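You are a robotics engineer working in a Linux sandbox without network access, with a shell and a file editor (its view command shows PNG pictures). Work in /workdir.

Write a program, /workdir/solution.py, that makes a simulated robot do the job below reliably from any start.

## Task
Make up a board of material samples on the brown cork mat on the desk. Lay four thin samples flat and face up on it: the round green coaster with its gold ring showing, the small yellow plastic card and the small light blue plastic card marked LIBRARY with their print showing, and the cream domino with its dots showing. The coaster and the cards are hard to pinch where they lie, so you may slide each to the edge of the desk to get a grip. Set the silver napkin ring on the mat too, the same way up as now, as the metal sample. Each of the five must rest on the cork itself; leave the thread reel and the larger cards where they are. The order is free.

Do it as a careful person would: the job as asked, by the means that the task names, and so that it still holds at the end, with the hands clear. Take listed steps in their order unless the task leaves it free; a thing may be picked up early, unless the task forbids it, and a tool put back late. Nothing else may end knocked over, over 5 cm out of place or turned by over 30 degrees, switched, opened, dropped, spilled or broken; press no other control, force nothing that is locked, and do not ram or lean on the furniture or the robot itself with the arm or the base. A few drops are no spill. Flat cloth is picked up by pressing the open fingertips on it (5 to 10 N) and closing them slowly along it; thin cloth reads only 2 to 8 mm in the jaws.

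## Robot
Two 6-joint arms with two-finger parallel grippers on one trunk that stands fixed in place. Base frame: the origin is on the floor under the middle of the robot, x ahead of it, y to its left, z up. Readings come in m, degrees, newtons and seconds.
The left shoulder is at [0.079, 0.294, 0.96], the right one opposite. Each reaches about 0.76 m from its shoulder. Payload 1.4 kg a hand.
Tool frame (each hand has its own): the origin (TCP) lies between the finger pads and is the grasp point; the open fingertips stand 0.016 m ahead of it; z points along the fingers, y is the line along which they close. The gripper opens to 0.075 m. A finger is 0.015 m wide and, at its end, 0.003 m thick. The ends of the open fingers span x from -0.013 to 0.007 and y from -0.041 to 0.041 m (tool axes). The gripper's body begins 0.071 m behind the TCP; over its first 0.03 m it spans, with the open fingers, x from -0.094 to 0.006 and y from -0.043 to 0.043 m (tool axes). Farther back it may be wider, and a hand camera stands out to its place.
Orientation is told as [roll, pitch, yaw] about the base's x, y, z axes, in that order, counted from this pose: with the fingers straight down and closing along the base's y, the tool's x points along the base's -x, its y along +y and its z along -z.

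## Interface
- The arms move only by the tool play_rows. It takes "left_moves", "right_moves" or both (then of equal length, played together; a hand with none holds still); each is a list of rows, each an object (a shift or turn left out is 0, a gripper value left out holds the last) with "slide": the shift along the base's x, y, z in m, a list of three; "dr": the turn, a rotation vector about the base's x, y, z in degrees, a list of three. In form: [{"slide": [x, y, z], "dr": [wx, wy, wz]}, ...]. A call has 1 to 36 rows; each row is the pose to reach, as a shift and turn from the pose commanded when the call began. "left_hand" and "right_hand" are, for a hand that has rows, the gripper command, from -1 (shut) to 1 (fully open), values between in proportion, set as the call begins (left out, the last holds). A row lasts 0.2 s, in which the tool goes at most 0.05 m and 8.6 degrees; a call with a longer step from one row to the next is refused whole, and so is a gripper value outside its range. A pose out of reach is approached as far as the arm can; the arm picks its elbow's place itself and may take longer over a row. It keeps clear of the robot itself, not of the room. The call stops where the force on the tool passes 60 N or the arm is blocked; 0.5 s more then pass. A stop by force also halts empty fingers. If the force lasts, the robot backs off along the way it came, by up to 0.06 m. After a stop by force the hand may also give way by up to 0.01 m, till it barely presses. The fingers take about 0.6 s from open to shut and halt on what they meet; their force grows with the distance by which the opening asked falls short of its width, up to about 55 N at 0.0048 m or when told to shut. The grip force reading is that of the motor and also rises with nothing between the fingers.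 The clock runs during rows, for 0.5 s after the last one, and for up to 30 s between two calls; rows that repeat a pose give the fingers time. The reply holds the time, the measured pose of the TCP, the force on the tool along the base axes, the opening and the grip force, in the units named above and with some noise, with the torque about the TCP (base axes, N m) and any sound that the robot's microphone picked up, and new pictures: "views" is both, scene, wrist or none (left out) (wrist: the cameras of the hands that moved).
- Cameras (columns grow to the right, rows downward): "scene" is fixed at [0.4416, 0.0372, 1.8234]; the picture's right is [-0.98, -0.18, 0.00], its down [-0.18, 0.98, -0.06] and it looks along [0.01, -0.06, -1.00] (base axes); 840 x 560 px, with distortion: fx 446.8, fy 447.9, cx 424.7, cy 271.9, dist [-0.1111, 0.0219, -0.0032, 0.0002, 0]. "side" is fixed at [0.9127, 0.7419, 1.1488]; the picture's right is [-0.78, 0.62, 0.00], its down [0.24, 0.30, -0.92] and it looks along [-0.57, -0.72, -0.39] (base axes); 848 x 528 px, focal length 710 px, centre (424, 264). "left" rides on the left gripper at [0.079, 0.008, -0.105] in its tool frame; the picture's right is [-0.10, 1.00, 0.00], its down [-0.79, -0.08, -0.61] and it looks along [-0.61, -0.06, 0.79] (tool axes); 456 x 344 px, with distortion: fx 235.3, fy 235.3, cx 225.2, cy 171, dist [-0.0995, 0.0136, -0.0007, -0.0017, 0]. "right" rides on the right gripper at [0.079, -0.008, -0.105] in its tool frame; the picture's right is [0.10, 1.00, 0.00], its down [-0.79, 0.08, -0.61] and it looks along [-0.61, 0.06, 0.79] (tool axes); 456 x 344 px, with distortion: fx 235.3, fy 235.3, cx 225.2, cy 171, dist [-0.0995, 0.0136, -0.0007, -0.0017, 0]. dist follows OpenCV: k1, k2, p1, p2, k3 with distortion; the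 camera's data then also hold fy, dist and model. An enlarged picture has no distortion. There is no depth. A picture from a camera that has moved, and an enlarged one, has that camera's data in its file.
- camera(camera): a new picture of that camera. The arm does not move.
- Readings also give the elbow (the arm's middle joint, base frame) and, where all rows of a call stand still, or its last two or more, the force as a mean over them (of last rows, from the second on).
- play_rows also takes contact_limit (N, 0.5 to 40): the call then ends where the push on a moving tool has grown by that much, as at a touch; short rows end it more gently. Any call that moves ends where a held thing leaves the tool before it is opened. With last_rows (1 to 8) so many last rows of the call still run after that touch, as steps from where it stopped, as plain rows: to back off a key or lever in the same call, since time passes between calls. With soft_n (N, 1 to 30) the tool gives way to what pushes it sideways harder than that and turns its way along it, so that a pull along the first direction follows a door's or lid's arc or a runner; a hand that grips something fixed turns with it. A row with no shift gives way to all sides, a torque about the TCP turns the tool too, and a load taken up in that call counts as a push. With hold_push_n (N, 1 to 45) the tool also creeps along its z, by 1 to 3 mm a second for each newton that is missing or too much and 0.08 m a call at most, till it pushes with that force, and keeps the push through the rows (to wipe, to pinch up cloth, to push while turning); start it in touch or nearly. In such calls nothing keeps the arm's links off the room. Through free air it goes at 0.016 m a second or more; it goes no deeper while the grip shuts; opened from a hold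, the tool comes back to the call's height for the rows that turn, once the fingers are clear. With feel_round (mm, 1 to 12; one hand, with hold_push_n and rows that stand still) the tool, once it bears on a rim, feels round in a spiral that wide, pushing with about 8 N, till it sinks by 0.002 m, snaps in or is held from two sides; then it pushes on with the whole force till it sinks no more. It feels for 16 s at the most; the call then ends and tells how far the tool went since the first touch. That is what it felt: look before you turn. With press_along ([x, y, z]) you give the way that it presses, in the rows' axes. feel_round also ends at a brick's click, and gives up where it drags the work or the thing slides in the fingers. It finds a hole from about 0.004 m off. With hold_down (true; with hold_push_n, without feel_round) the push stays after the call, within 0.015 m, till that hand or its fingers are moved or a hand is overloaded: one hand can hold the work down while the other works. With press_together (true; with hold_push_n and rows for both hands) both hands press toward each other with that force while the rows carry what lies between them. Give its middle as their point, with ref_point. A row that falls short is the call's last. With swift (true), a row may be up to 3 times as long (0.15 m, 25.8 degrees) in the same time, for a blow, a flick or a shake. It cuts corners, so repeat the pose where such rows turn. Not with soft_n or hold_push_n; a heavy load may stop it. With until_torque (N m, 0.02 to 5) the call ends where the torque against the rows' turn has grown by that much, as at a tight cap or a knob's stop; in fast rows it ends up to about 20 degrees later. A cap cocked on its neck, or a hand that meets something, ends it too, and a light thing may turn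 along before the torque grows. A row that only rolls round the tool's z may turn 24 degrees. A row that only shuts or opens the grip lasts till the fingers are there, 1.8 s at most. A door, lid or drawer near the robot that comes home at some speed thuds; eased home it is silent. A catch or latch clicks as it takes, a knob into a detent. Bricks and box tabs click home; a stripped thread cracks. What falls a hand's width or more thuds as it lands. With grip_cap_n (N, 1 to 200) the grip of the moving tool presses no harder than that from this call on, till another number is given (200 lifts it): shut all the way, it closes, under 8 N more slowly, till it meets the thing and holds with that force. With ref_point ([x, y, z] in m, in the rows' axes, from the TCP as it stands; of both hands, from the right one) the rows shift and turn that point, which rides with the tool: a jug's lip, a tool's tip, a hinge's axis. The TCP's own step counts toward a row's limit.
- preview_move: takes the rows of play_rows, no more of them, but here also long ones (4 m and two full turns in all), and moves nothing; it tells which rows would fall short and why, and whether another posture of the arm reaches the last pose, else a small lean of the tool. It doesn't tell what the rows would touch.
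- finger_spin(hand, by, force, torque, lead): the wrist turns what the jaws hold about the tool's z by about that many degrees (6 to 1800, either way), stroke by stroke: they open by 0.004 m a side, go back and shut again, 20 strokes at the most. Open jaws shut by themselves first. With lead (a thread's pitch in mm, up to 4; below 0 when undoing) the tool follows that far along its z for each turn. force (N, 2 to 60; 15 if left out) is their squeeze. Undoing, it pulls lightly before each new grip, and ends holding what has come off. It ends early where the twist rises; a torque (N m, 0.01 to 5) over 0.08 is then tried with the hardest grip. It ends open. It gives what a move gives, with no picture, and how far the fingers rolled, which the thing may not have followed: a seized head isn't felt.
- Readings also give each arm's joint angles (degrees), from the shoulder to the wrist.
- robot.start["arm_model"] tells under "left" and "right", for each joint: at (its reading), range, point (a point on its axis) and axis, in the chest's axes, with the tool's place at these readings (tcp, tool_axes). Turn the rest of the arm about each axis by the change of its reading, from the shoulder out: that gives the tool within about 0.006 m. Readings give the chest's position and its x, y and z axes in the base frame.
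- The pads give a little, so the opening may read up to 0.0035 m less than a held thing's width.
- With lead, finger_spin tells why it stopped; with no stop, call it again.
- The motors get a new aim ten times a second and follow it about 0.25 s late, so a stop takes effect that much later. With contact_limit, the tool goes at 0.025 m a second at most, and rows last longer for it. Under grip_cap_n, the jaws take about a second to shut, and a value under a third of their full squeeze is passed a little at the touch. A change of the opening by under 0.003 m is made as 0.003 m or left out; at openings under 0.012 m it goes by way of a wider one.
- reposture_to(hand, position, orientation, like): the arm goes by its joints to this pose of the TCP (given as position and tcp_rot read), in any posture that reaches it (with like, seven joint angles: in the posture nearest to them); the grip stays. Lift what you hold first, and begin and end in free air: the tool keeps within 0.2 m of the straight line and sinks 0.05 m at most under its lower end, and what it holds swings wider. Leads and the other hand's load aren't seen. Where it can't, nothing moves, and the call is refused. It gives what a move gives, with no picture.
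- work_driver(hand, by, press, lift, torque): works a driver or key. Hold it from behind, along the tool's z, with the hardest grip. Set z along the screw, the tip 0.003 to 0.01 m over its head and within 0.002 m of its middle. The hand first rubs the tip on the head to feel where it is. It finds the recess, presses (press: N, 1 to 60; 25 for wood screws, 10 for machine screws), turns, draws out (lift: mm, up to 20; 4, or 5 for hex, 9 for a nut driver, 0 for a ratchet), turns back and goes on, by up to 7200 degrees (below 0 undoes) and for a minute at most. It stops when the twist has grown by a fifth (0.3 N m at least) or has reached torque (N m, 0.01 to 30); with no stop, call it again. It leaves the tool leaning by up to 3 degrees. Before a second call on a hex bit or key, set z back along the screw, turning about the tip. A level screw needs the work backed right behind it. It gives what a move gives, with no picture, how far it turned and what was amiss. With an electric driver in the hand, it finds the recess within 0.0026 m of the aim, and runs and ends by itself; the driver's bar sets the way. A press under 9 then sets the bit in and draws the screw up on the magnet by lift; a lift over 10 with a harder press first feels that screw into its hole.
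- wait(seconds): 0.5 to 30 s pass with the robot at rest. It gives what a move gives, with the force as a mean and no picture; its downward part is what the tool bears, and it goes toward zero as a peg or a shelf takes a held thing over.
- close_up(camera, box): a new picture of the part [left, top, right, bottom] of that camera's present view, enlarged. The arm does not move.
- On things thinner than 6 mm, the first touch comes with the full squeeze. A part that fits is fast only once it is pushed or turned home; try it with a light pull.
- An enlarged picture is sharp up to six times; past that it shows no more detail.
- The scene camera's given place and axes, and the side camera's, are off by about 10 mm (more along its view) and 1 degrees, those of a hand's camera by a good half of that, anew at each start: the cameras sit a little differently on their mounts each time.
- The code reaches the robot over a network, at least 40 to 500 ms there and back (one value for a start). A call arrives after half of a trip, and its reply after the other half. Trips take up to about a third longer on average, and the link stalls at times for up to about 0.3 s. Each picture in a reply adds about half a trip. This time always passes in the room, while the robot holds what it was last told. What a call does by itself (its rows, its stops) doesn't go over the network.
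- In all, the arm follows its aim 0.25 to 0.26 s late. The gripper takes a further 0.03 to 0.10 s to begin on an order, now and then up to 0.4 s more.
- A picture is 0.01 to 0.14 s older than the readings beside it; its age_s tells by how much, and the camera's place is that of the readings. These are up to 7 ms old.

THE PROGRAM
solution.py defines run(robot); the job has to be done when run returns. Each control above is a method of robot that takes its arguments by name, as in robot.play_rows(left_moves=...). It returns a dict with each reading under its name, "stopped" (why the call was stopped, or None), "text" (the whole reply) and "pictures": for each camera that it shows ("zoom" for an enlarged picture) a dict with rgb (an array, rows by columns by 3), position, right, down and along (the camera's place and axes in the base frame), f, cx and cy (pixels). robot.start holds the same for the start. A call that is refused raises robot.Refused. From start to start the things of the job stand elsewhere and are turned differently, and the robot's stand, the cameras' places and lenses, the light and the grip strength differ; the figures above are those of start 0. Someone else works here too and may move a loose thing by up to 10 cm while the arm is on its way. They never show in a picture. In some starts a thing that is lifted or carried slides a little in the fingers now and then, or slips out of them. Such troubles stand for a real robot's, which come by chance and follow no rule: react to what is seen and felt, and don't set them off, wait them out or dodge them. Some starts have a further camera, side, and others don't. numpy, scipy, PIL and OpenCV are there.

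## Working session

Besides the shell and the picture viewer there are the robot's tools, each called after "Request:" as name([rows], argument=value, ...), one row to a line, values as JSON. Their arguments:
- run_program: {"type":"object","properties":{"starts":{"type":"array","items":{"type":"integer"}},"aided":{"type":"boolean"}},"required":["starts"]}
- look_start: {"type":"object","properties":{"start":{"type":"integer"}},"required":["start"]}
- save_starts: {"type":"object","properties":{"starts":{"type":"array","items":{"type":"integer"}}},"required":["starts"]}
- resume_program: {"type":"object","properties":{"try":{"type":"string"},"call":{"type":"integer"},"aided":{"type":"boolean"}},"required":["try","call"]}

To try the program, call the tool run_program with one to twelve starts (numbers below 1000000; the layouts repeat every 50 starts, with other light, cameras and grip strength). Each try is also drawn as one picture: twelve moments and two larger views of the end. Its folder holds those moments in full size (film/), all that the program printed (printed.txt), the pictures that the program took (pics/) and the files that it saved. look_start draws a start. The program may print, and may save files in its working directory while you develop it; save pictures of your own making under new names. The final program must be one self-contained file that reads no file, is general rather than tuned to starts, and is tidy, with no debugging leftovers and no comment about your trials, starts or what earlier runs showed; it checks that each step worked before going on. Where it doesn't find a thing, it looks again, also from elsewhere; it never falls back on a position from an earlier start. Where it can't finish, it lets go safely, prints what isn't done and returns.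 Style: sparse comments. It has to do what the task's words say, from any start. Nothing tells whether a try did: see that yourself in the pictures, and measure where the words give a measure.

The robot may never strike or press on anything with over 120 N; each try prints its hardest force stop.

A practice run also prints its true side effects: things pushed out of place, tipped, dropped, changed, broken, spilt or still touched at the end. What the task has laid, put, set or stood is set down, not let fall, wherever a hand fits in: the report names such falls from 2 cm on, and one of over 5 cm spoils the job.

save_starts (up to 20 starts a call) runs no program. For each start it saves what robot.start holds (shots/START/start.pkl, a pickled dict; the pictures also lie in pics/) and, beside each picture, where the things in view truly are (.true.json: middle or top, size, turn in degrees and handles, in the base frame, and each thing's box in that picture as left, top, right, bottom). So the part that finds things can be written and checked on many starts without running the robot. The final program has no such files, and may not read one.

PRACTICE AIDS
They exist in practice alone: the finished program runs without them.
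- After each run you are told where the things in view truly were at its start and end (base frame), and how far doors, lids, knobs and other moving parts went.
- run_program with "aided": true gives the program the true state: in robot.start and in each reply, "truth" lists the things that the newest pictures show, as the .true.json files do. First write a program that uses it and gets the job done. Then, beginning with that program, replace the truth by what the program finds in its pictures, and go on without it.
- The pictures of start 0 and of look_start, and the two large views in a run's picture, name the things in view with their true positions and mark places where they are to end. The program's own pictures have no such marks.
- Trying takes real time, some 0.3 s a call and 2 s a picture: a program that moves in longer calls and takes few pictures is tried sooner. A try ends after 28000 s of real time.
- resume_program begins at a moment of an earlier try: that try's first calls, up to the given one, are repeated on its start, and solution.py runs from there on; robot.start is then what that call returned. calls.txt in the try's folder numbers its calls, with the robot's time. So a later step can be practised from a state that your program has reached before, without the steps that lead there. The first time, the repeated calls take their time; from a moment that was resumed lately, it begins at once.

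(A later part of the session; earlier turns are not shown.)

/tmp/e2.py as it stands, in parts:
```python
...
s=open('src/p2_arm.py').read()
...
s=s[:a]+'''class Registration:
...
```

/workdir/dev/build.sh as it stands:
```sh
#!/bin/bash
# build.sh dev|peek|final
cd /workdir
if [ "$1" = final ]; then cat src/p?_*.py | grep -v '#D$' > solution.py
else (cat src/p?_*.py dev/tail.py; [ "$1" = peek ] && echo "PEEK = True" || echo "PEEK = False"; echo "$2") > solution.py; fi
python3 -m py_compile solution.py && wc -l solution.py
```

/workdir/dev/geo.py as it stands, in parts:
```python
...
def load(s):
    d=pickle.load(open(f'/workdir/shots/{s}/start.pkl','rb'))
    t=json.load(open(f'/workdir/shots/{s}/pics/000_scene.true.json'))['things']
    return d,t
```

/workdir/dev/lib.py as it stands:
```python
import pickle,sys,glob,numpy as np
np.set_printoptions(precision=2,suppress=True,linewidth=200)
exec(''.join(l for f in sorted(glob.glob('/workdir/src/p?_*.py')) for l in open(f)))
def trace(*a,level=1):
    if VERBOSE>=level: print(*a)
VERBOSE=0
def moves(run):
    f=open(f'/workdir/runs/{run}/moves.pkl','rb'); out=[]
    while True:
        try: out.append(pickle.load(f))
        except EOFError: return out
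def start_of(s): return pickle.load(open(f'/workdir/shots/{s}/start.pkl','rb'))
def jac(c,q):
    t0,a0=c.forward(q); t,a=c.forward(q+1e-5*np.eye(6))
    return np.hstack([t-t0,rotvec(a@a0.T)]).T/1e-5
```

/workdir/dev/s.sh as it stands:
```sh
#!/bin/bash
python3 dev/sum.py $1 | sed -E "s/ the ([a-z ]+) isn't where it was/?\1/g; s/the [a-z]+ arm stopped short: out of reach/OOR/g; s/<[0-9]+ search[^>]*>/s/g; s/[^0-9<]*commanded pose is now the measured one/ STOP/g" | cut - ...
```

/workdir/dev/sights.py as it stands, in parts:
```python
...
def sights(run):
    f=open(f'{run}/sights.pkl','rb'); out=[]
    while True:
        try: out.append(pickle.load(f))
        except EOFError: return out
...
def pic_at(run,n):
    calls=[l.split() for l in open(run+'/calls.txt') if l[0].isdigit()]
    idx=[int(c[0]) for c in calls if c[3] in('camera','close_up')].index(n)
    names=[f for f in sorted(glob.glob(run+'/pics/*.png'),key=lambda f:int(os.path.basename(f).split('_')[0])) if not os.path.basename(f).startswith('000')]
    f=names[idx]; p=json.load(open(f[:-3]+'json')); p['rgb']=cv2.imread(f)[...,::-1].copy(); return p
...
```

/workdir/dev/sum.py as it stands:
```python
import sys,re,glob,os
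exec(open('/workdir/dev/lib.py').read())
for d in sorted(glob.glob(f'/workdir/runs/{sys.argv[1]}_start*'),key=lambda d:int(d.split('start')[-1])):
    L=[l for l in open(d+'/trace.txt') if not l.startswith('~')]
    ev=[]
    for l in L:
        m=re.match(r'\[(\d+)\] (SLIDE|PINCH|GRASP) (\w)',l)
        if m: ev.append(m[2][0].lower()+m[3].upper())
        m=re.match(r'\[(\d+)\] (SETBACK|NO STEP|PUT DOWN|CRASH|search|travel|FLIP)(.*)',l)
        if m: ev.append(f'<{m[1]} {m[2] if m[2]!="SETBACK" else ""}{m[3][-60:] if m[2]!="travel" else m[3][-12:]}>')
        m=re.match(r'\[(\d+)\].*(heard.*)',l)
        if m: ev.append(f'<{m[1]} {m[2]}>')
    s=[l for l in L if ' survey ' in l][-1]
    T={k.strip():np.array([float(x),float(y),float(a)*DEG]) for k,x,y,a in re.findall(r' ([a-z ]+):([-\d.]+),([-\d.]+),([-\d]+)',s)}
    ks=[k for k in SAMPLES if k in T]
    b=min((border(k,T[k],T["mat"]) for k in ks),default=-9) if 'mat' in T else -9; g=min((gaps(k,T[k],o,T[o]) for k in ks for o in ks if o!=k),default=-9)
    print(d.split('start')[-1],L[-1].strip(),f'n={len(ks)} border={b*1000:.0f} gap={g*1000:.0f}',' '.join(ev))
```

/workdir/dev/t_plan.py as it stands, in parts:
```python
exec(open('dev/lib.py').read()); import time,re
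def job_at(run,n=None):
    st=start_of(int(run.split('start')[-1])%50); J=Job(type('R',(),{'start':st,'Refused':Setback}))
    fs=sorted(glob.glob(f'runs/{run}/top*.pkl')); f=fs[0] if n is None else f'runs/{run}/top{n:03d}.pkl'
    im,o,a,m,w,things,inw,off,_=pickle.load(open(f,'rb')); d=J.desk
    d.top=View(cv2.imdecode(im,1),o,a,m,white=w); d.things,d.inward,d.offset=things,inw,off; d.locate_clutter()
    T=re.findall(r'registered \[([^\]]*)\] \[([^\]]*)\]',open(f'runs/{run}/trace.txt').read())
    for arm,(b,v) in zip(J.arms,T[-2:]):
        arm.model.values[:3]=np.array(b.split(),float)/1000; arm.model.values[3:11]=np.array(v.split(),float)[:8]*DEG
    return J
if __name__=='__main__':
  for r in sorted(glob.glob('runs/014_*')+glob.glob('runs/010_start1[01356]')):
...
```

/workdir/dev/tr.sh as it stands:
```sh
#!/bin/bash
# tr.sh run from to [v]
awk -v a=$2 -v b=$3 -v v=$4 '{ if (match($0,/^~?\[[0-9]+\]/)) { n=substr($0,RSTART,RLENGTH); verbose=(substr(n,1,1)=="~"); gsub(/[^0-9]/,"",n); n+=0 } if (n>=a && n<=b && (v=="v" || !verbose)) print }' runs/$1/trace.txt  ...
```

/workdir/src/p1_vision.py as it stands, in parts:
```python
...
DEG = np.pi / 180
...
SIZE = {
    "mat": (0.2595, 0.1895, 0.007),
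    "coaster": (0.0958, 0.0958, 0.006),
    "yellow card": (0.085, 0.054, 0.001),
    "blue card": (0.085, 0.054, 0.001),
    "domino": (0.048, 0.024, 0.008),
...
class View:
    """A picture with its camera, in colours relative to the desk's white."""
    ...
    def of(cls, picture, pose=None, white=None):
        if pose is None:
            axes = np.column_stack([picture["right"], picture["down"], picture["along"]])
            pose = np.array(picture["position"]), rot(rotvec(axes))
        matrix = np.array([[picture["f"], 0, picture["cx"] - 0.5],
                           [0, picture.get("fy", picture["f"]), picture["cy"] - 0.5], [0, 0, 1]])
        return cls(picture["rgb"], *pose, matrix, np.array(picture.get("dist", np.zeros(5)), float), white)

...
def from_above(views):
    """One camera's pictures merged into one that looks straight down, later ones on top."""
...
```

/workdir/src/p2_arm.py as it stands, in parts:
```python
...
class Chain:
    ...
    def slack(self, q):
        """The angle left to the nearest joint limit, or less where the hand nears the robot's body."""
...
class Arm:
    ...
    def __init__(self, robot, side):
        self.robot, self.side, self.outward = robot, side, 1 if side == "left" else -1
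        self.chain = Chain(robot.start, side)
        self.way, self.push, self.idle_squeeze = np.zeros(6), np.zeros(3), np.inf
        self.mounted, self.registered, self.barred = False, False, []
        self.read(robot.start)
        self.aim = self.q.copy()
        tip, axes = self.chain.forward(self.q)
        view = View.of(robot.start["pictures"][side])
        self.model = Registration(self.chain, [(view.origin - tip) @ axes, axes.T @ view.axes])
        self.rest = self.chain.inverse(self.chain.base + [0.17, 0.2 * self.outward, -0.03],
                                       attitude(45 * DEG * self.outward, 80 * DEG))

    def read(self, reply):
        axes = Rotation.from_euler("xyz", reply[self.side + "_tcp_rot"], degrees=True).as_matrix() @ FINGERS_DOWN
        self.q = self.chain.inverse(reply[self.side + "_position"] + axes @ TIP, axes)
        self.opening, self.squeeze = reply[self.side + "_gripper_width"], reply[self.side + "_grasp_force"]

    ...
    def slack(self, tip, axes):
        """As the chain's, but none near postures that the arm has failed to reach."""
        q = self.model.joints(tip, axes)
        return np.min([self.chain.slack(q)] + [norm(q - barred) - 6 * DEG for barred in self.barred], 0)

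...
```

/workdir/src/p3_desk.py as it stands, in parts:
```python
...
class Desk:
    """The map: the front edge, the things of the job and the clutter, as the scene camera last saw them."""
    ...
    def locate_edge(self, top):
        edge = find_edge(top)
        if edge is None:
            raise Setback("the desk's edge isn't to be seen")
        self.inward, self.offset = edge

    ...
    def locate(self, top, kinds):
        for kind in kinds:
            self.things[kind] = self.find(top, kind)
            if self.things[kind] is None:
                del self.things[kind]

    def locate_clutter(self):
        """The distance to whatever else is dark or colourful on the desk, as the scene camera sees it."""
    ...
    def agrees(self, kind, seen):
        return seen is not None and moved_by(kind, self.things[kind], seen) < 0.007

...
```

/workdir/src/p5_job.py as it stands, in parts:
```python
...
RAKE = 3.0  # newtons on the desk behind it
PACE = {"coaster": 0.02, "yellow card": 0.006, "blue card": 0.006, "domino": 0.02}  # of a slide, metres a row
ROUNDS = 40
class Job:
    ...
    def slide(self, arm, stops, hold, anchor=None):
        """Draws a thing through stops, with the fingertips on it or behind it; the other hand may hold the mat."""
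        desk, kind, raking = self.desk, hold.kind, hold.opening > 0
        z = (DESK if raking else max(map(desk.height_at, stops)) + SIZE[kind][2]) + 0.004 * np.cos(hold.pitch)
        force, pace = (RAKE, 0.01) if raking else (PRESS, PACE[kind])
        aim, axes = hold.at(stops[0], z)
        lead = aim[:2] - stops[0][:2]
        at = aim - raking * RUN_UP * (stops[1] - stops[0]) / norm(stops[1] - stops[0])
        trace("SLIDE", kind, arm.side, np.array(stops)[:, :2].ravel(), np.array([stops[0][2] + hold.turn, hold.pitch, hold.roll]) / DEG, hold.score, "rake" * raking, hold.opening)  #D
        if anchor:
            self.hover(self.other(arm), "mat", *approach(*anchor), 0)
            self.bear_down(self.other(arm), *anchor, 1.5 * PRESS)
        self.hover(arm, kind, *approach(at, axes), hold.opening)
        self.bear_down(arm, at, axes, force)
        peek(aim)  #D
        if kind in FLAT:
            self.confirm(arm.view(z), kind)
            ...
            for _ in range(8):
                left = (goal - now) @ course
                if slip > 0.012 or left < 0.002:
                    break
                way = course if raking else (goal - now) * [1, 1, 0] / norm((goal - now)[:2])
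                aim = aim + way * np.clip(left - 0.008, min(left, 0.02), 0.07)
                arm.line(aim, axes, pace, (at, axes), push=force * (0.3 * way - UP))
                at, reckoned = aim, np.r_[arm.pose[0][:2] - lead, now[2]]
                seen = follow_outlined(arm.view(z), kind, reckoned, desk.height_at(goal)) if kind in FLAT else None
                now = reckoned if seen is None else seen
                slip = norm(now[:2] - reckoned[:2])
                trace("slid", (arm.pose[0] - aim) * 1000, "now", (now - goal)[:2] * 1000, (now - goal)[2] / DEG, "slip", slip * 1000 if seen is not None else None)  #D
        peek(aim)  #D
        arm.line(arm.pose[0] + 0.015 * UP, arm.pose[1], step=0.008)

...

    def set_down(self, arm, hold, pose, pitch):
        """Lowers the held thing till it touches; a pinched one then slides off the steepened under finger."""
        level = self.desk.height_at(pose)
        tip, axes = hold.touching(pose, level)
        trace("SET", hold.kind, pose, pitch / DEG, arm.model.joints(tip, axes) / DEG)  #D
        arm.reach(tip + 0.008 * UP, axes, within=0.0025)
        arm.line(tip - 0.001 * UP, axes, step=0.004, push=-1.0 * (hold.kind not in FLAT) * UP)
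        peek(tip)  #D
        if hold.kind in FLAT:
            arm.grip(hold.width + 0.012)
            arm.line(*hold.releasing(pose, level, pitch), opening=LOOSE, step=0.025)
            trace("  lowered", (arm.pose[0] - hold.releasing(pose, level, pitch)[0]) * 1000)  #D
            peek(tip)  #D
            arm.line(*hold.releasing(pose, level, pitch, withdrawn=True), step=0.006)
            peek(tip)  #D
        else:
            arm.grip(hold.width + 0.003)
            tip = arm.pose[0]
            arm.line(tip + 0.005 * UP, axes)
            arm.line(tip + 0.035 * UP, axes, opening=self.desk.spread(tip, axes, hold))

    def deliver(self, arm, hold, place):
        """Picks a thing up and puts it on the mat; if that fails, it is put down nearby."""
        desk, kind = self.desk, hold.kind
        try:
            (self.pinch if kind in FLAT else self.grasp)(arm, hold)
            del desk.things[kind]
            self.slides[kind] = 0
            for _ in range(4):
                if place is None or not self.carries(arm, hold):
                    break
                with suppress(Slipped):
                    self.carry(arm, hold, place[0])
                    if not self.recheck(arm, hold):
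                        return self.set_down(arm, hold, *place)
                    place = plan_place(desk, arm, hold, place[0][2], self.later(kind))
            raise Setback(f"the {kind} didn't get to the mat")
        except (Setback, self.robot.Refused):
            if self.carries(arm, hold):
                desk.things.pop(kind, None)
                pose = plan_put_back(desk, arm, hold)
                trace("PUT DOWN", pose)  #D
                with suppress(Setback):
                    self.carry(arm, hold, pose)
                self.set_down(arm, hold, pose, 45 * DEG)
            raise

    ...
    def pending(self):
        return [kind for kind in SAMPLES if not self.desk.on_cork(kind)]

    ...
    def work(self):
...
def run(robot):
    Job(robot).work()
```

```bash
cd /workdir && sed -i 's/, "rake" \* raking, hold.opening)  #D/, hold.opening)  #D/' src/p5_job.py && cat > dev/mock.py <<'EOF'
"""Planner-level dry run: ideal arms, truth instead of pictures."""
exec(open('dev/lib.py').read()); import time,re,json,traceback
def peek(*a): pass
def trace_reply(*a): pass
def trace_survey(*a): pass
LOG=[]
def trace(*a,level=1):
    if a[0] in('SLIDE','PINCH','GRASP'): LOG.append(a[0][0].lower().replace('s','r' if a[0]=='SLIDE' and a[-1]>0 else 's')+a[1][0].upper()+("'" if (a[2]=='left')!=(a[1] in('blue card','ring')) else ''))
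    elif a[0] in('SETBACK','NO STEP','PUT DOWN'): LOG.append('<'+' '.join(map(str,a))[:60]+'>')
    elif a[0]=='travel' and level==1: LOG.append(f'<travel {a[-1]:.3f}>')
class Fake:
    Refused=type('Refused',(Exception,),{})
    def __init__(s,st): s.start=st
    def camera(s,camera): return {'pictures':s.start['pictures']}
def layout(n):
    f=f'dev/lay{n}.pkl'
    if not os.path.exists(f):
        st=start_of(n); d=Desk(Fake(st)); v=View.of(st['pictures']['scene']); d.whole=v; d.top=from_above([v]); d.locate_edge(d.top); d.locate(d.top,SIZE)
        pickle.dump((d.things,d.inward,d.offset),open(f,'wb'))
    return pickle.load(open(f,'rb'))
import os
def dry(n,things,inward,offset,clutter,disturb=None,hook=None):
    LOG.clear(); J=Job(Fake(start_of(n))); d=J.desk; W={k:p.copy() for k,p in things.items()}; J.W=W
    d.inward,d.offset=inward,offset; d.top,d.clutter=clutter; S={'held':None}; J.S=S
    def survey(depth=0): d.things={k:p.copy() for k,p in W.items()}
    d.survey=survey; d.sight=lambda arm,sure=False:None; d.enlarged=lambda *a:None; d.follow=lambda view,kind:W[kind].copy()
    J.shift_in_hand=lambda view,arm,hold:np.zeros(3) if S['held'] else None
    globals()['follow_outlined']=lambda view,kind,guess,z:guess
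    for arm in J.arms:
        arm.registered=True; arm.idle_squeeze=40; arm.view=lambda z=None:None
        def play(path,opening=None,push=None,arm=arm):
            path=np.array(path); sl=arm.chain.slack(path).min()
            if sl<0: LOG.append(f'<slack {sl/DEG:.0f}>')
            arm.q=arm.aim=path[-1]
            if opening is not None: arm.grip(opening)
        def grip(opening,arm=arm):
            h=S['held']; arm.opening=max(opening,h.width if h else 0); arm.squeeze=55 if h and opening<h.width else 40*(opening==0)
        arm.play,arm.grip=play,grip
    def wrap(name):
        f=getattr(J,name)
        def g(arm,*a):
            hold=[x for x in a if isinstance(x,Hold)][0]
            if disturb and name!='set_down': disturb(J,hold.kind)
            if name in('pinch','grasp'):
                if d.agrees(hold.kind,W[hold.kind]): S['held']=hold
                f(arm,*a); del W[hold.kind]
            else:
                f(arm,*a); W[hold.kind]=(a[0][-1] if name=='slide' else a[1]).copy(); S['held']=None
        setattr(J,name,g)
    for name in('slide','pinch','grasp','set_down'): wrap(name)
    if hook: hook(J)
    import io,contextlib
    with contextlib.redirect_stdout(io.StringIO()): J.work()
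    return J
def from_run(run):
    im,o,a,m,w,things,inw,off,_=pickle.load(open(sorted(glob.glob(f'{run}/top*.pkl'))[0],'rb'))
    d=Desk.__new__(Desk); d.top=View(cv2.imdecode(im,1),o,a,m,white=w); d.things,d.inward,d.offset=things,inw,off; d.locate_clutter()
    return int(run.split('start')[-1])%50,things,inw,off,(d.top,d.clutter)
def runs():
    R={int(r.split('start')[-1])%50:r for r in sorted(glob.glob('runs/*')) if glob.glob(r+'/top*.pkl') and int(r.split('start')[-1])%50<40}
    return [R[k] for k in sorted(R)]
if __name__=='__main__':
    for r in runs():
        if len(sys.argv)>1 and str(int(r.split('start')[-1])%50) not in sys.argv[1:]: continue
        t=time.time(); J=dry(*from_run(r)); print(r[5:],J.pending(),' '.join(LOG),f'{time.time()-t:.0f}s',flush=True)
EOF
python3 dev/mock.py 34 11 36 33 && dev/build.sh dev; grep -h registered runs/015*/trace.txt
```

```text
015_start11 [] rC pC rY pY rB pB gD gR 14s
015_start33 [] rC pC rY pY rB pB gD gR 14s
015_start34 [] rC pC rY pY rB pB gD gR 14s
015_start36 [] rC pC rY pY rB pB gD gR 14s
1814 solution.py
[29] registered [ 1.02  6.26 -2.86] [-0.03 -1.35  1.52  0.41 -0.49  4.46 -2.47 -3.67  0.04  0.03  0.35  0.12  0.04 -0.01 -0.01  0.05  0.04 -0.52 -0.01  0.03] [ 0.0575 -0.2554 -0.0766] 0.0 45.3
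[53] registered [ 9.76 -4.02  0.41] [-0.31 -1.43  1.    0.27  0.39  2.63  1.4  -0.59  0.07  0.03  0.34  0.13  0.04  0.   -0.    0.04  0.02 -0.15  0.18 -0.09] [-0.3092  0.1461 -0.5092] 0.0001 38.8
[33] registered [-27.54   0.91  -1.62] [-0.21 -0.75 -0.22 -0.07 -0.35 -3.22 -0.97 -3.1   0.04  0.01  0.39  0.13  0.02  0.    0.    0.07  0.03  0.48 -0.69 -0.06] [-0.2922 -0.0562 -0.2419] 0.0001 38.3
[57] registered [-4.6  -2.04 -4.86] [-0.12 -0.74 -0.33 -0.49  0.45  2.69 -0.66 -0.6   0.04  0.03  0.35  0.14  0.03 -0.   -0.    0.05  0.03  0.21  0.44 -0.11] [ 0.1358  0.1905 -0.5905] 0.0001 35.5
[36] registered [-14.4   11.44  -2.68] [-0.34 -1.27 -1.07  0.57 -0.03 -2.69  1.9  -0.63  0.04  0.03  0.32  0.14  0.02  0.   -0.01  0.05  0.05  0.1  -0.22 -0.23] [-0.1004  0.427   0.1546] 0.0001 39.5
[65] registered [-6.84 13.83 -3.02] [-0.01 -0.63 -0.27 -0.52  0.48 -0.13 -1.33  0.6   0.07  0.03  0.37  0.1   0.03  0.    0.01  0.05  0.04  0.07  0.33  0.09] [ 0.2512 -0.1532 -0.31  ] 0.0001 42.1
[31] registered [-9.34  6.23  0.41] [ 0.05 -0.99 -0.18  0.09 -0.23 -1.47 -0.44  1.78  0.05  0.04  0.39  0.14  0.02 -0.   -0.01  0.05  0.04  0.05 -0.31  0.06] [-0.1989 -0.023  -0.0584] 0.0001 44.0
[55] registered [17.11  1.38 -4.86] [-0.11 -1.1  -0.72 -0.1  -0.08  6.97  1.67  0.87  0.1   0.03  0.22  0.11  0.03  0.   -0.02  0.05  0.03 -0.12  0.18  0.25] [ 0.14   -0.4506  0.1496] 0.0099 41.0
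```

Request:
run_program(starts=[34,11,36,33], aided=true)

```text
start 34: the program ran to its end; ended at 499 s after 260 calls; force stops 0; side effects: none; picture: runs/016_start34/film.png
truly, at the start (base frame, m): coaster middle [0.518, -0.115, 0.739], turned -17.0 degrees; cork mat middle [0.482, 0.101, 0.74], turned 91.0 degrees; expired card middle [0.532, -0.286, 0.737], turned 135.0 degrees; expired card middle [0.477, 0.424, 0.737], turned -167.0 degrees; domino middle [0.557, -0.211, 0.74], turned 32.0 degrees; napkin ring middle [0.541, 0.32, 0.75], turned 172.0 degrees; thread reel middle [0.638, -0.219, 0.759], turned -178.0 degrees
truly, at the end (base frame, m): coaster middle [0.47, 0.04, 0.746], turned -5.0 degrees; cork mat middle [0.482, 0.101, 0.74], turned 91.0 degrees; expired card middle [0.459, 0.133, 0.744], turned -174.0 degrees; expired card middle [0.446, 0.197, 0.744], turned -179.0 degrees; domino middle [0.543, 0.012, 0.747], turned 61.0 degrees; napkin ring middle [0.53, 0.191, 0.757], turned 158.0 degrees
truly, parts that move: label printer power button slides from 0 (shut) to 2 (open) mm: -0 at the start, -0 to -0 on the way, -0 at the end; battery tester test button slides from 0 (shut) to 2 (open) mm: -0 at the start, -0 to -0 on the way, -0 at the end; label printer clear button slides from 0 (shut) to 2 (open) mm: -0 at the start, -0 to -0 on the way, -0 at the end; label printer z key slides from 0 (shut) to 2 (open) mm: -0 at the start, -0 to -0 on the way, -0 at the end; label printer x key slides from 0 (shut) to 2 (open) mm: -0 at the start, -0 to -0 on the way, -0 at the end; label printer c key slides from 0 (shut) to 2 (open) mm: -0 at the start, -0 to -0 on the way, -0 at the end; label printer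 v key slides from 0 (shut) to 2 (open) mm: -0 at the start, -0 to -0 on the way, -0 at the end; label printer print button slides from 0 (shut) to 2 (open) mm: -0 at the start, -0 to -0 on the way, -0 at the end
Looking again: the yellow card isn't where it was.

start 11: the program ran to its end; ended at 447 s after 228 calls; force stops 0; side effects: none; picture: runs/016_start11/film.png
truly, at the start (base frame, m): coaster middle [0.411, -0.316, 0.732], turned 158.0 degrees; cork mat middle [0.505, 0.03, 0.733], turned -18.0 degrees; expired card middle [0.442, -0.425, 0.73], turned 16.0 degrees; expired card middle [0.526, 0.353, 0.73], turned 26.0 degrees; domino middle [0.592, -0.178, 0.733], turned -73.0 degrees; napkin ring middle [0.617, 0.333, 0.743], turned -86.0 degrees; thread reel middle [0.574, -0.344, 0.752], turned 173.0 degrees; recipe card middle [0.651, -0.464, 0.73], turned -94.0 degrees; lesson bill middle [0.639, -0.653, 0.73], turned -103.0 degrees; rechargeable battery middle [0.717, 0.234, 0.754], turned -97.0 degrees
truly, at the end (base frame, m): coaster middle [0.444, 0.02, 0.739], turned -176.0 degrees; cork mat middle [0.505, 0.03, 0.733], turned -18.0 degrees; expired card middle [0.594, 0.042, 0.737], turned 65.0 degrees; expired card middle [0.551, -0.037, 0.737], turned -19.0 degrees; domino middle [0.447, 0.108, 0.74], turned -16.0 degrees; napkin ring middle [0.526, 0.074, 0.75], turned -92.0 degrees; thread reel middle [0.574, -0.344, 0.752], turned 173.0 degrees
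truly, parts that move: label printer power button slides from 0 (shut) to 2 (open) mm: -0 at the start, -0 to -0 on the way, -0 at the end; battery tester test button slides from 0 (shut) to 2 (open) mm: -0 at the start, -0 to -0 on the way, -0 at the end; laminator power switch turns from 0 (shut) to 20 (open) degrees: -0 at the start, -0 to -0 on the way, -0 at the end; label printer z key slides from 0 (shut) to 2 (open) mm: -0 at the start, -0 to -0 on the way, -0 at the end; label printer x key slides from 0 (shut) to 2 (open) mm: -0 at the start, -0 to -0 on the way, -0 at the end; label printer a key slides from 0 (shut) to 2 (open) mm: -0 at the start, -0 to -0 on the way, -0 at the end; label printer clear button slides from 0 (shut) to 2 (open) mm: -0 at the start, -0 to -0 on the way, -0 at the end; label printer c key slides from 0 (shut) to 2 (open) mm: -0 at the start, -0 to -0 on the way, -0 at the end

start 36: the program ran to its end; ended at 491 s after 273 calls; force stops 0; side effects: none; picture: runs/016_start36/film.png
truly, at the start (base frame, m): coaster middle [0.583, -0.164, 0.734], turned 103.0 degrees; cork mat middle [0.503, 0.065, 0.734], turned -95.0 degrees; expired card middle [0.501, -0.306, 0.731], turned -16.0 degrees; expired card middle [0.537, 0.396, 0.731], turned 114.0 degrees; domino middle [0.642, -0.061, 0.735], turned 42.0 degrees; napkin ring middle [0.459, 0.296, 0.745], turned 180.0 degrees; thread reel middle [0.585, -0.294, 0.753], turned 175.0 degrees; recipe card middle [0.665, -0.411, 0.731], turned -92.0 degrees; lesson bill middle [0.658, -0.602, 0.731], turned -101.0 degrees; label printer print button middle [0.684, -0.252, 0.763], slid to -0.0 (shut 0.0, open 0.002)
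truly, at the end (base frame, m): coaster middle [0.523, -0.002, 0.741], turned 142.0 degrees; cork mat middle [0.507, 0.065, 0.734], turned -94.0 degrees; expired card middle [0.477, 0.153, 0.738], turned 6.0 degrees; expired card middle [0.562, 0.124, 0.738], turned 83.0 degrees; domino middle [0.437, -0.002, 0.742], turned 82.0 degrees; napkin ring middle [0.464, 0.076, 0.752], turned 180.0 degrees; thread reel middle [0.585, -0.294, 0.753], turned 175.0 degrees
truly, parts that move: label printer print button slides from 0 (shut) to 2 (open) mm: -0 at the start, -0 to -0 on the way, -0 at the end; label printer power button slides from 0 (shut) to 2 (open) mm: -0 at the start, -0 to -0 on the way, -0 at the end; label printer z key slides from 0 (shut) to 2 (open) mm: -0 at the start, -0 to -0 on the way, -0 at the end; label printer x key slides from 0 (shut) to 2 (open) mm: -0 at the start, -0 to -0 on the way, -0 at the end; label printer clear button slides from 0 (shut) to 2 (open) mm: -0 at the start, -0 to -0 on the way, -0 at the end; battery tester test button slides from 0 (shut) to 2 (open) mm: -0 at the start, -0 to -0 on the way, -0 at the end; laminator power switch turns from 0 (shut) to 20 (open) degrees: -0 at the start, -0 to -0 on the way, -0 at the end; label printer c key slides from 0 (shut) to 2 (open) mm: -0 at the start, -0 to -0 on the way, -0 at the end
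Looking again: the yellow card isn't where it was.

start 33: the program ran to its end; ended at 492 s after 224 calls; force stops 0; side effects: none; picture: runs/016_start33/film.png
truly, at the start (base frame, m): coaster middle [0.561, -0.193, 0.737], turned -177.0 degrees; cork mat middle [0.51, 0.189, 0.737], turned 101.0 degrees; expired card middle [0.586, -0.307, 0.734], turned 75.0 degrees; expired card middle [0.447, 0.412, 0.734], turned -113.0 degrees; domino middle [0.674, -0.16, 0.738], turned 134.0 degrees; napkin ring middle [0.604, 0.386, 0.748], turned -45.0 degrees; rechargeable battery middle [0.704, 0.344, 0.758], turned -86.0 degrees; rechargeable battery middle [0.701, 0.394, 0.758], turned -86.0 degrees; rechargeable battery middle [0.749, 0.347, 0.758], turned -86.0 degrees; mobile phone middle [0.769, 0.228, 0.738], turned -86.0 degrees; rechargeable battery middle [0.746, 0.397, 0.758], turned -86.0 degrees; blunt pencil middle [0.788, 0.109, 0.737], turned -172.0 degrees
truly, at the end (base frame, m): coaster middle [0.546, 0.126, 0.744], turned -118.0 degrees; cork mat middle [0.51, 0.189, 0.737], turned 101.0 degrees; expired card middle [0.476, 0.196, 0.741], turned 38.0 degrees; expired card middle [0.55, 0.267, 0.741], turned -84.0 degrees; domino middle [0.469, 0.094, 0.745], turned 105.0 degrees; napkin ring middle [0.444, 0.262, 0.755], turned -50.0 degrees
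truly, parts that move: battery tester test button slides from 0 (shut) to 2 (open) mm: -0 at the start, -0 to -0 on the way, -0 at the end; label printer power button slides from 0 (shut) to 2 (open) mm: -0 at the start, -0 to -0 on the way, -0 at the end; label printer clear button slides from 0 (shut) to 2 (open) mm: -0 at the start, -0 to -0 on the way, -0 at the end; label printer z key slides from 0 (shut) to 2 (open) mm: -0 at the start, -0 to -0 on the way, -0 at the end; label printer x key slides from 0 (shut) to 2 (open) mm: -0 at the start, -0 to -0 on the way, -0 at the end; label printer c key slides from 0 (shut) to 2 (open) mm: -0 at the start, -0 to -0 on the way, -0 at the end; label printer v key slides from 0 (shut) to 2 (open) mm: -0 at the start, -0 to -0 on the way, -0 at the end; label printer print button slides from 0 (shut) to 2 (open) mm: -0 at the start, -0 to -0 on the way, -0 at the end
```

```bash
cd /workdir && dev/s.sh 016; for s in 34 11 36 33; do echo "== $s"; dev/tr.sh 016_start$s 0 400 | grep -E 'SLIDE|PINCH|slid|pressed|SETB' | sed -E 's/([0-9]\.[0-9]{3})[0-9]+/\1/g' | cut -c1-130; done
```

```text
11 [228] cpu 37.07 n=5 border=10 gap=17 sC pC sY pY sB pB gD gR
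33 [224] cpu 39.24 n=5 border=12 gap=14 sC pC sY pY sB pB gD gR
34 [260] cpu 43.23 n=5 border=6 gap=7 sC pC sY <116 ?yellow card> sY pY sB pB gD gR
36 [273] cpu 46.45 n=5 border=9 gap=15 sC pC sY sY pY <150 ?yellow card> pY sB pB gD gR
== 34
[65] SLIDE coaster right [ 0.512 -0.107 0.426 -0.171 ] [33.75 65. 0. ] 1.4 0.042
[70] pressed [ 1.21 -0.68 1.62]
[73] slid [2.43 4.05 1.85] now [33.7 26.35] 0.0 slip 1.36
[75] slid [5.51 4.75 1.81] now [8.77 6.45] 0.0 slip 1.35
[77] slid [4.47 3.6 1.87] now [-1.04 -1.13] 0.0 slip 1.35
[86] PINCH coaster right depth 0.018 bite 0.024 10.0 0.729 [ 49.27 -24.94 110.67 -42.53 -73.29 -47.97]
[110] SLIDE yellow card right [ 0.523 -0.277 0.427 -0.176] [-45.5 70. 0. ] 1.3 0.041
[115] pressed [-2.19 -0.01 1.07]
[116] SETBACK the yellow card isn't where it was
[124] SLIDE yellow card right [ 0.523 -0.277 0.427 -0.176] [-45.51 70. 0. ] 1.3 0.041
[129] pressed [-1.99 0.12 1. ]
[132] slid [ 2.33 -2.52 1.44] now [ 48.98 -53.85] 0.287 slip 1.56
[134] slid [ 4.67 -4.76 1.46] now [ 5.02 -10.44] -0.146 slip 3.69
[136] slid [ 3.32 -2.74 1.57] now [-4.39 -0.91] -0.163 slip 4.36
[145] PINCH yellow card right depth 0.013 bite 0.029 10.0 0.796 [ 48.42 -23.8 111.72 -47.07 -72.75 -50.46]
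[170] SLIDE blue card left [0.476 0.433 0.398 0.505] [-47.84 70. 0. ] 1.11 0.055
[175] pressed [-0.63 0.98 1.31]
[178] slid [ 3.08 -0.17 1.25] now [ 29.19 -24.88] -4.76 slip 0.365
[180] slid [ 2.43 -1.52 1.37] now [ 6.45 -5.71] -6.04 slip 0.445
[182] slid [0.82 1.48 1.51] now [-1.64 2.94] -6.45 slip 0.665
[191] PINCH blue card left depth 0.014 bite 0.029 10.0 0.849 [ 61.3 -22.89 109.9 -50.11 -72.46 -55.62]
== 11
[53] SLIDE coaster right [ 0.409 -0.311 0.385 -0.173] [-78.75 70. 0. ] 1.15 0.042
[58] pressed [-1.12 0.43 0.51]
[61] slid [ 1.34 -8.44 0.77] now [ 14.8 -77.66] 0.0 slip 1.29
[63] slid [-0.11 -4.66 1.09] now [ 0.76 -4.92] 0.0 slip 0.862
[65] slid [-0.81 -3.15 1.15] now [-0.62 1.35] 0.0 slip 1.08
[72] PINCH coaster right depth 0.018 bite 0.027 40.0 -0.205 [ 48.07 -36.39 89.56 47.76 -48.73 19.13]
[101] SLIDE yellow card right [ 0.441 -0.419 0.348 -0.576] [68.46 70. 0. ] 0.953 0.054
[106] pressed [-1.15 -1.26 0.42]
[109] slid [-0.693 -0.913 0.859] now [56.64 96.54] -3.09 slip 0.848
[111] slid [-0.212 0.448 0.955] now [21.53 37.7 ] -4.74 slip 0.78
[113] slid [0.55 2.18 0.95] now [4.14 9.13] -4.3 slip 0.912
[115] slid [1.53 2.41 0.98] now [-0.092 0.915] -4.19 slip 1.03
[122] PINCH yellow card right depth 0.020 bite 0.023 10.0 0.729 [-77.76 -20.69 115.02 -66.39 66.82 60.53]
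[144] SLIDE blue card left [0.510 0.361 0.451 0.487] [-62.88 70. 0. ] 1.04 0.049
[149] pressed [-0.512 0.729 0.558]
[152] slid [ 1.37 -2.59 1.61] now [ 29.44 -66.33] -0.063 slip 1.7
[154] slid [ 0.1 -2.45 1.87] now [ 0.61 -7.87] 0.227 slip 1.84
[156] slid [ 0.88 -4.67 1.63] now [-2.51 -3.66] 0.287 slip 2.64
[158] slid [ 1.12 -3.37 1.5 ] now [-3.15 -0.41] 0.078 slip 2.62
[165] PINCH blue card left depth 0.018 bite 0.028 10.0 0.689 [ 51.38 -20.06 111.04 -69.69 -61.6 -62.48]
== 36
[55] SLIDE coaster right [ 0.580 -0.161 0.393 -0.142] [-3.75 50. 0. ] 1.07 0.053
[60] pressed [0.26 0.33 2.01]
[63] slid [ 1.9 -0.15 -0.12] now [122.77 -11.27] 0.0 slip 3.11
[65] slid [ 0.99 -1.41 -0.77] now [52.21 -5.72] 0.0 slip 3.13
[67] slid [ 1. -1.66 -0.98] now [ 8.08 -1.42] 0.0 slip 3.33
[69] slid [-0.72 -2.57 -0.75] now [-1.94 -2. ] 0.0 slip 3.12
[77] PINCH coaster right depth 0.019 bite 0.018 40.0 -1.09 [ 51.93 -30.3 74.61 62.97 -45.82 31.68]
[106] SLIDE yellow card right [ 0.496 -0.302 0.355 -0.514] [73.96 70. 0. ] 0.404 0.053
[111] pressed [ 0.88 -0.67 1.32]
[114] slid [3.26 2.55 1.64] now [109.59 156.9 ] 3.4 slip 3.98
[116] slid [ 1.27 -0.3 0.81] now [69.9 95.72] 4.05 slip 5.02
[118] slid [ 1.3 -1.16 1.43] now [31.75 36.55] 4.24 slip 5.59
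[120] slid [ 1.91 -0.57 1.32] now [10.61 3.92] 4.73 slip 5.99
[122] slid [ 2.17 -0.29 1.47] now [ 5.86 -3.48] 4.92 slip 6.03
[130] SLIDE yellow card right [ 0.367 -0.513 0.353 -0.512] [-10.77 70. 0. ] 1.43 0.042
[135] pressed [-0.01 -0.55 1.02]
[138] slid [ 7.61 -2.41 1.93] now [ 8.57 -2.76] -1.62 slip 1.03
[140] slid [ 4.77 -3.59 1.61] now [-1.49 0.31] -6.93 slip 3.94
[148] PINCH yellow card right depth 0.012 bite 0.032 10.0 0.848 [-73.73 -29.44 112.68 -24.34 76.59 23.27]
[150] SETBACK the yellow card isn't where it was
[156] PINCH yellow card right depth 0.012 bite 0.032 10.0 0.849 [-73.73 -29.44 112.68 -24.34 76.59 23.27]
[183] SLIDE blue card left [0.537 0.399 0.443 0.409 ] [ 7.05 70. 0. ] 1.4 0.056
[188] pressed [-0.41 0.78 1.17]
[191] slid [7.93 0.01 1.55] now [34.74 -2.61] 11.47 slip 2.44
[193] slid [ 3.83 -0.14 1.2 ] now [4.28 0.24] 13.85 slip 2.78
[195] slid [ 7.89 -0.31 1.29] now [4.12 0.44] 13.9 slip 2.77
[197] slid [ 4.96 -0.05 1.06] now [-2.81 1.03] 14.96 slip 2.81
[205] PINCH blue card left depth 0.011 bite 0.033 10.0 0.863 [ 44.67 -18.42 114.24 -69.87 -63.46 -69.23]
== 33
[57] SLIDE coaster right [ 0.546 -0.199 0.450 -0.206 ] [ 3.75 65. 0. ] 1.4 0.042
[62] pressed [-1.14 -0.81 1.26]
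[65] slid [ 5.32 -1.21 1.09] now [33.28 1.39] 0.0 slip 1.84
[67] slid [ 4.03 -1.98 0.79] now [ 6.62 -0.82] 0.0 slip 1.82
[69] slid [ 4.57 -1.46 0.76] now [ 0.647 -0.764] 0.0 slip 1.82
[76] PINCH coaster right depth 0.018 bite 0.024 10.0 0.729 [ 44.07 -22.38 112.58 -61.66 -68.61 -59.41]
[102] SLIDE yellow card right [ 0.570 -0.314 0.450 -0.337] [-15.13 60. 0. ] 1.15 0.053
[107] pressed [-0.986 0.711 0.521]
[110] slid [-0.038 0.601 0.912] now [57.84 14.33] -20.58 slip 7.94
[112] slid [1.34 0.94 0.93] now [9.69 4.94] -28.02 slip 8.8
[114] slid [2.76 0.74 1.03] now [1.15 2.58] -28.74 slip 8.97
[121] PINCH yellow card right depth 0.012 bite 0.027 10.0 0.805 [-34.24 -20.12 114.09 -68.66 68.29 64.05]
[143] SLIDE blue card left [0.436 0.405 0.404 0.448 ] [-29.96 70. 0. ] 1.16 0.054
[148] pressed [-0.477 -0.167 0.801]
[151] slid [ 2.21 -2.18 0.57] now [ 6.52 -12. ] 3.36 slip 3.47
[153] slid [-1.04 -0.22 0.7 ] now [-5.05 0.6 ] 3.5 slip 3.64
[160] PINCH blue card left depth 0.008 bite 0.032 35.0 0.520 [ 2.92 -38.86 134.51 -52.29 27.58 73. ]
```

```bash
cd /workdir && dev/tr.sh 016_start34 115 117;  dev/tr.sh 016_start34 129 137 | grep follow; cat > /tmp/t.py <<'EOF'
exec(open('dev/sights.py').read())
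ims=[pic_at('runs/016_start34',n)['rgb'][...,::-1] for n in (116,132,71,176)]
cv2.imwrite('view/a.png',np.vstack([np.hstack(ims[:2]),np.hstack(ims[2:])]))
EOF
python3 /tmp/t.py
```

```text
[115] pressed [-2.19 -0.01 1.07]
[116] follow yellow card 35 0.8857 [-17.88 24.51 -0.47 23.31]
[116] there? yellow card None
[116] SETBACK the yellow card isn't where it was
[130] follow yellow card 33 0.9091 [-0.61 0.18 -0.19 -1.27]
[132] follow yellow card 53 1.0 [-1.33 -0.81 0.29 -1.75]
[134] follow yellow card 52 1.0 [-3.02 -2.12 -0.43 -1.59]
[136] follow yellow card 54 1.0 [-3.49 -2.61 -0.02 -1.61]
```

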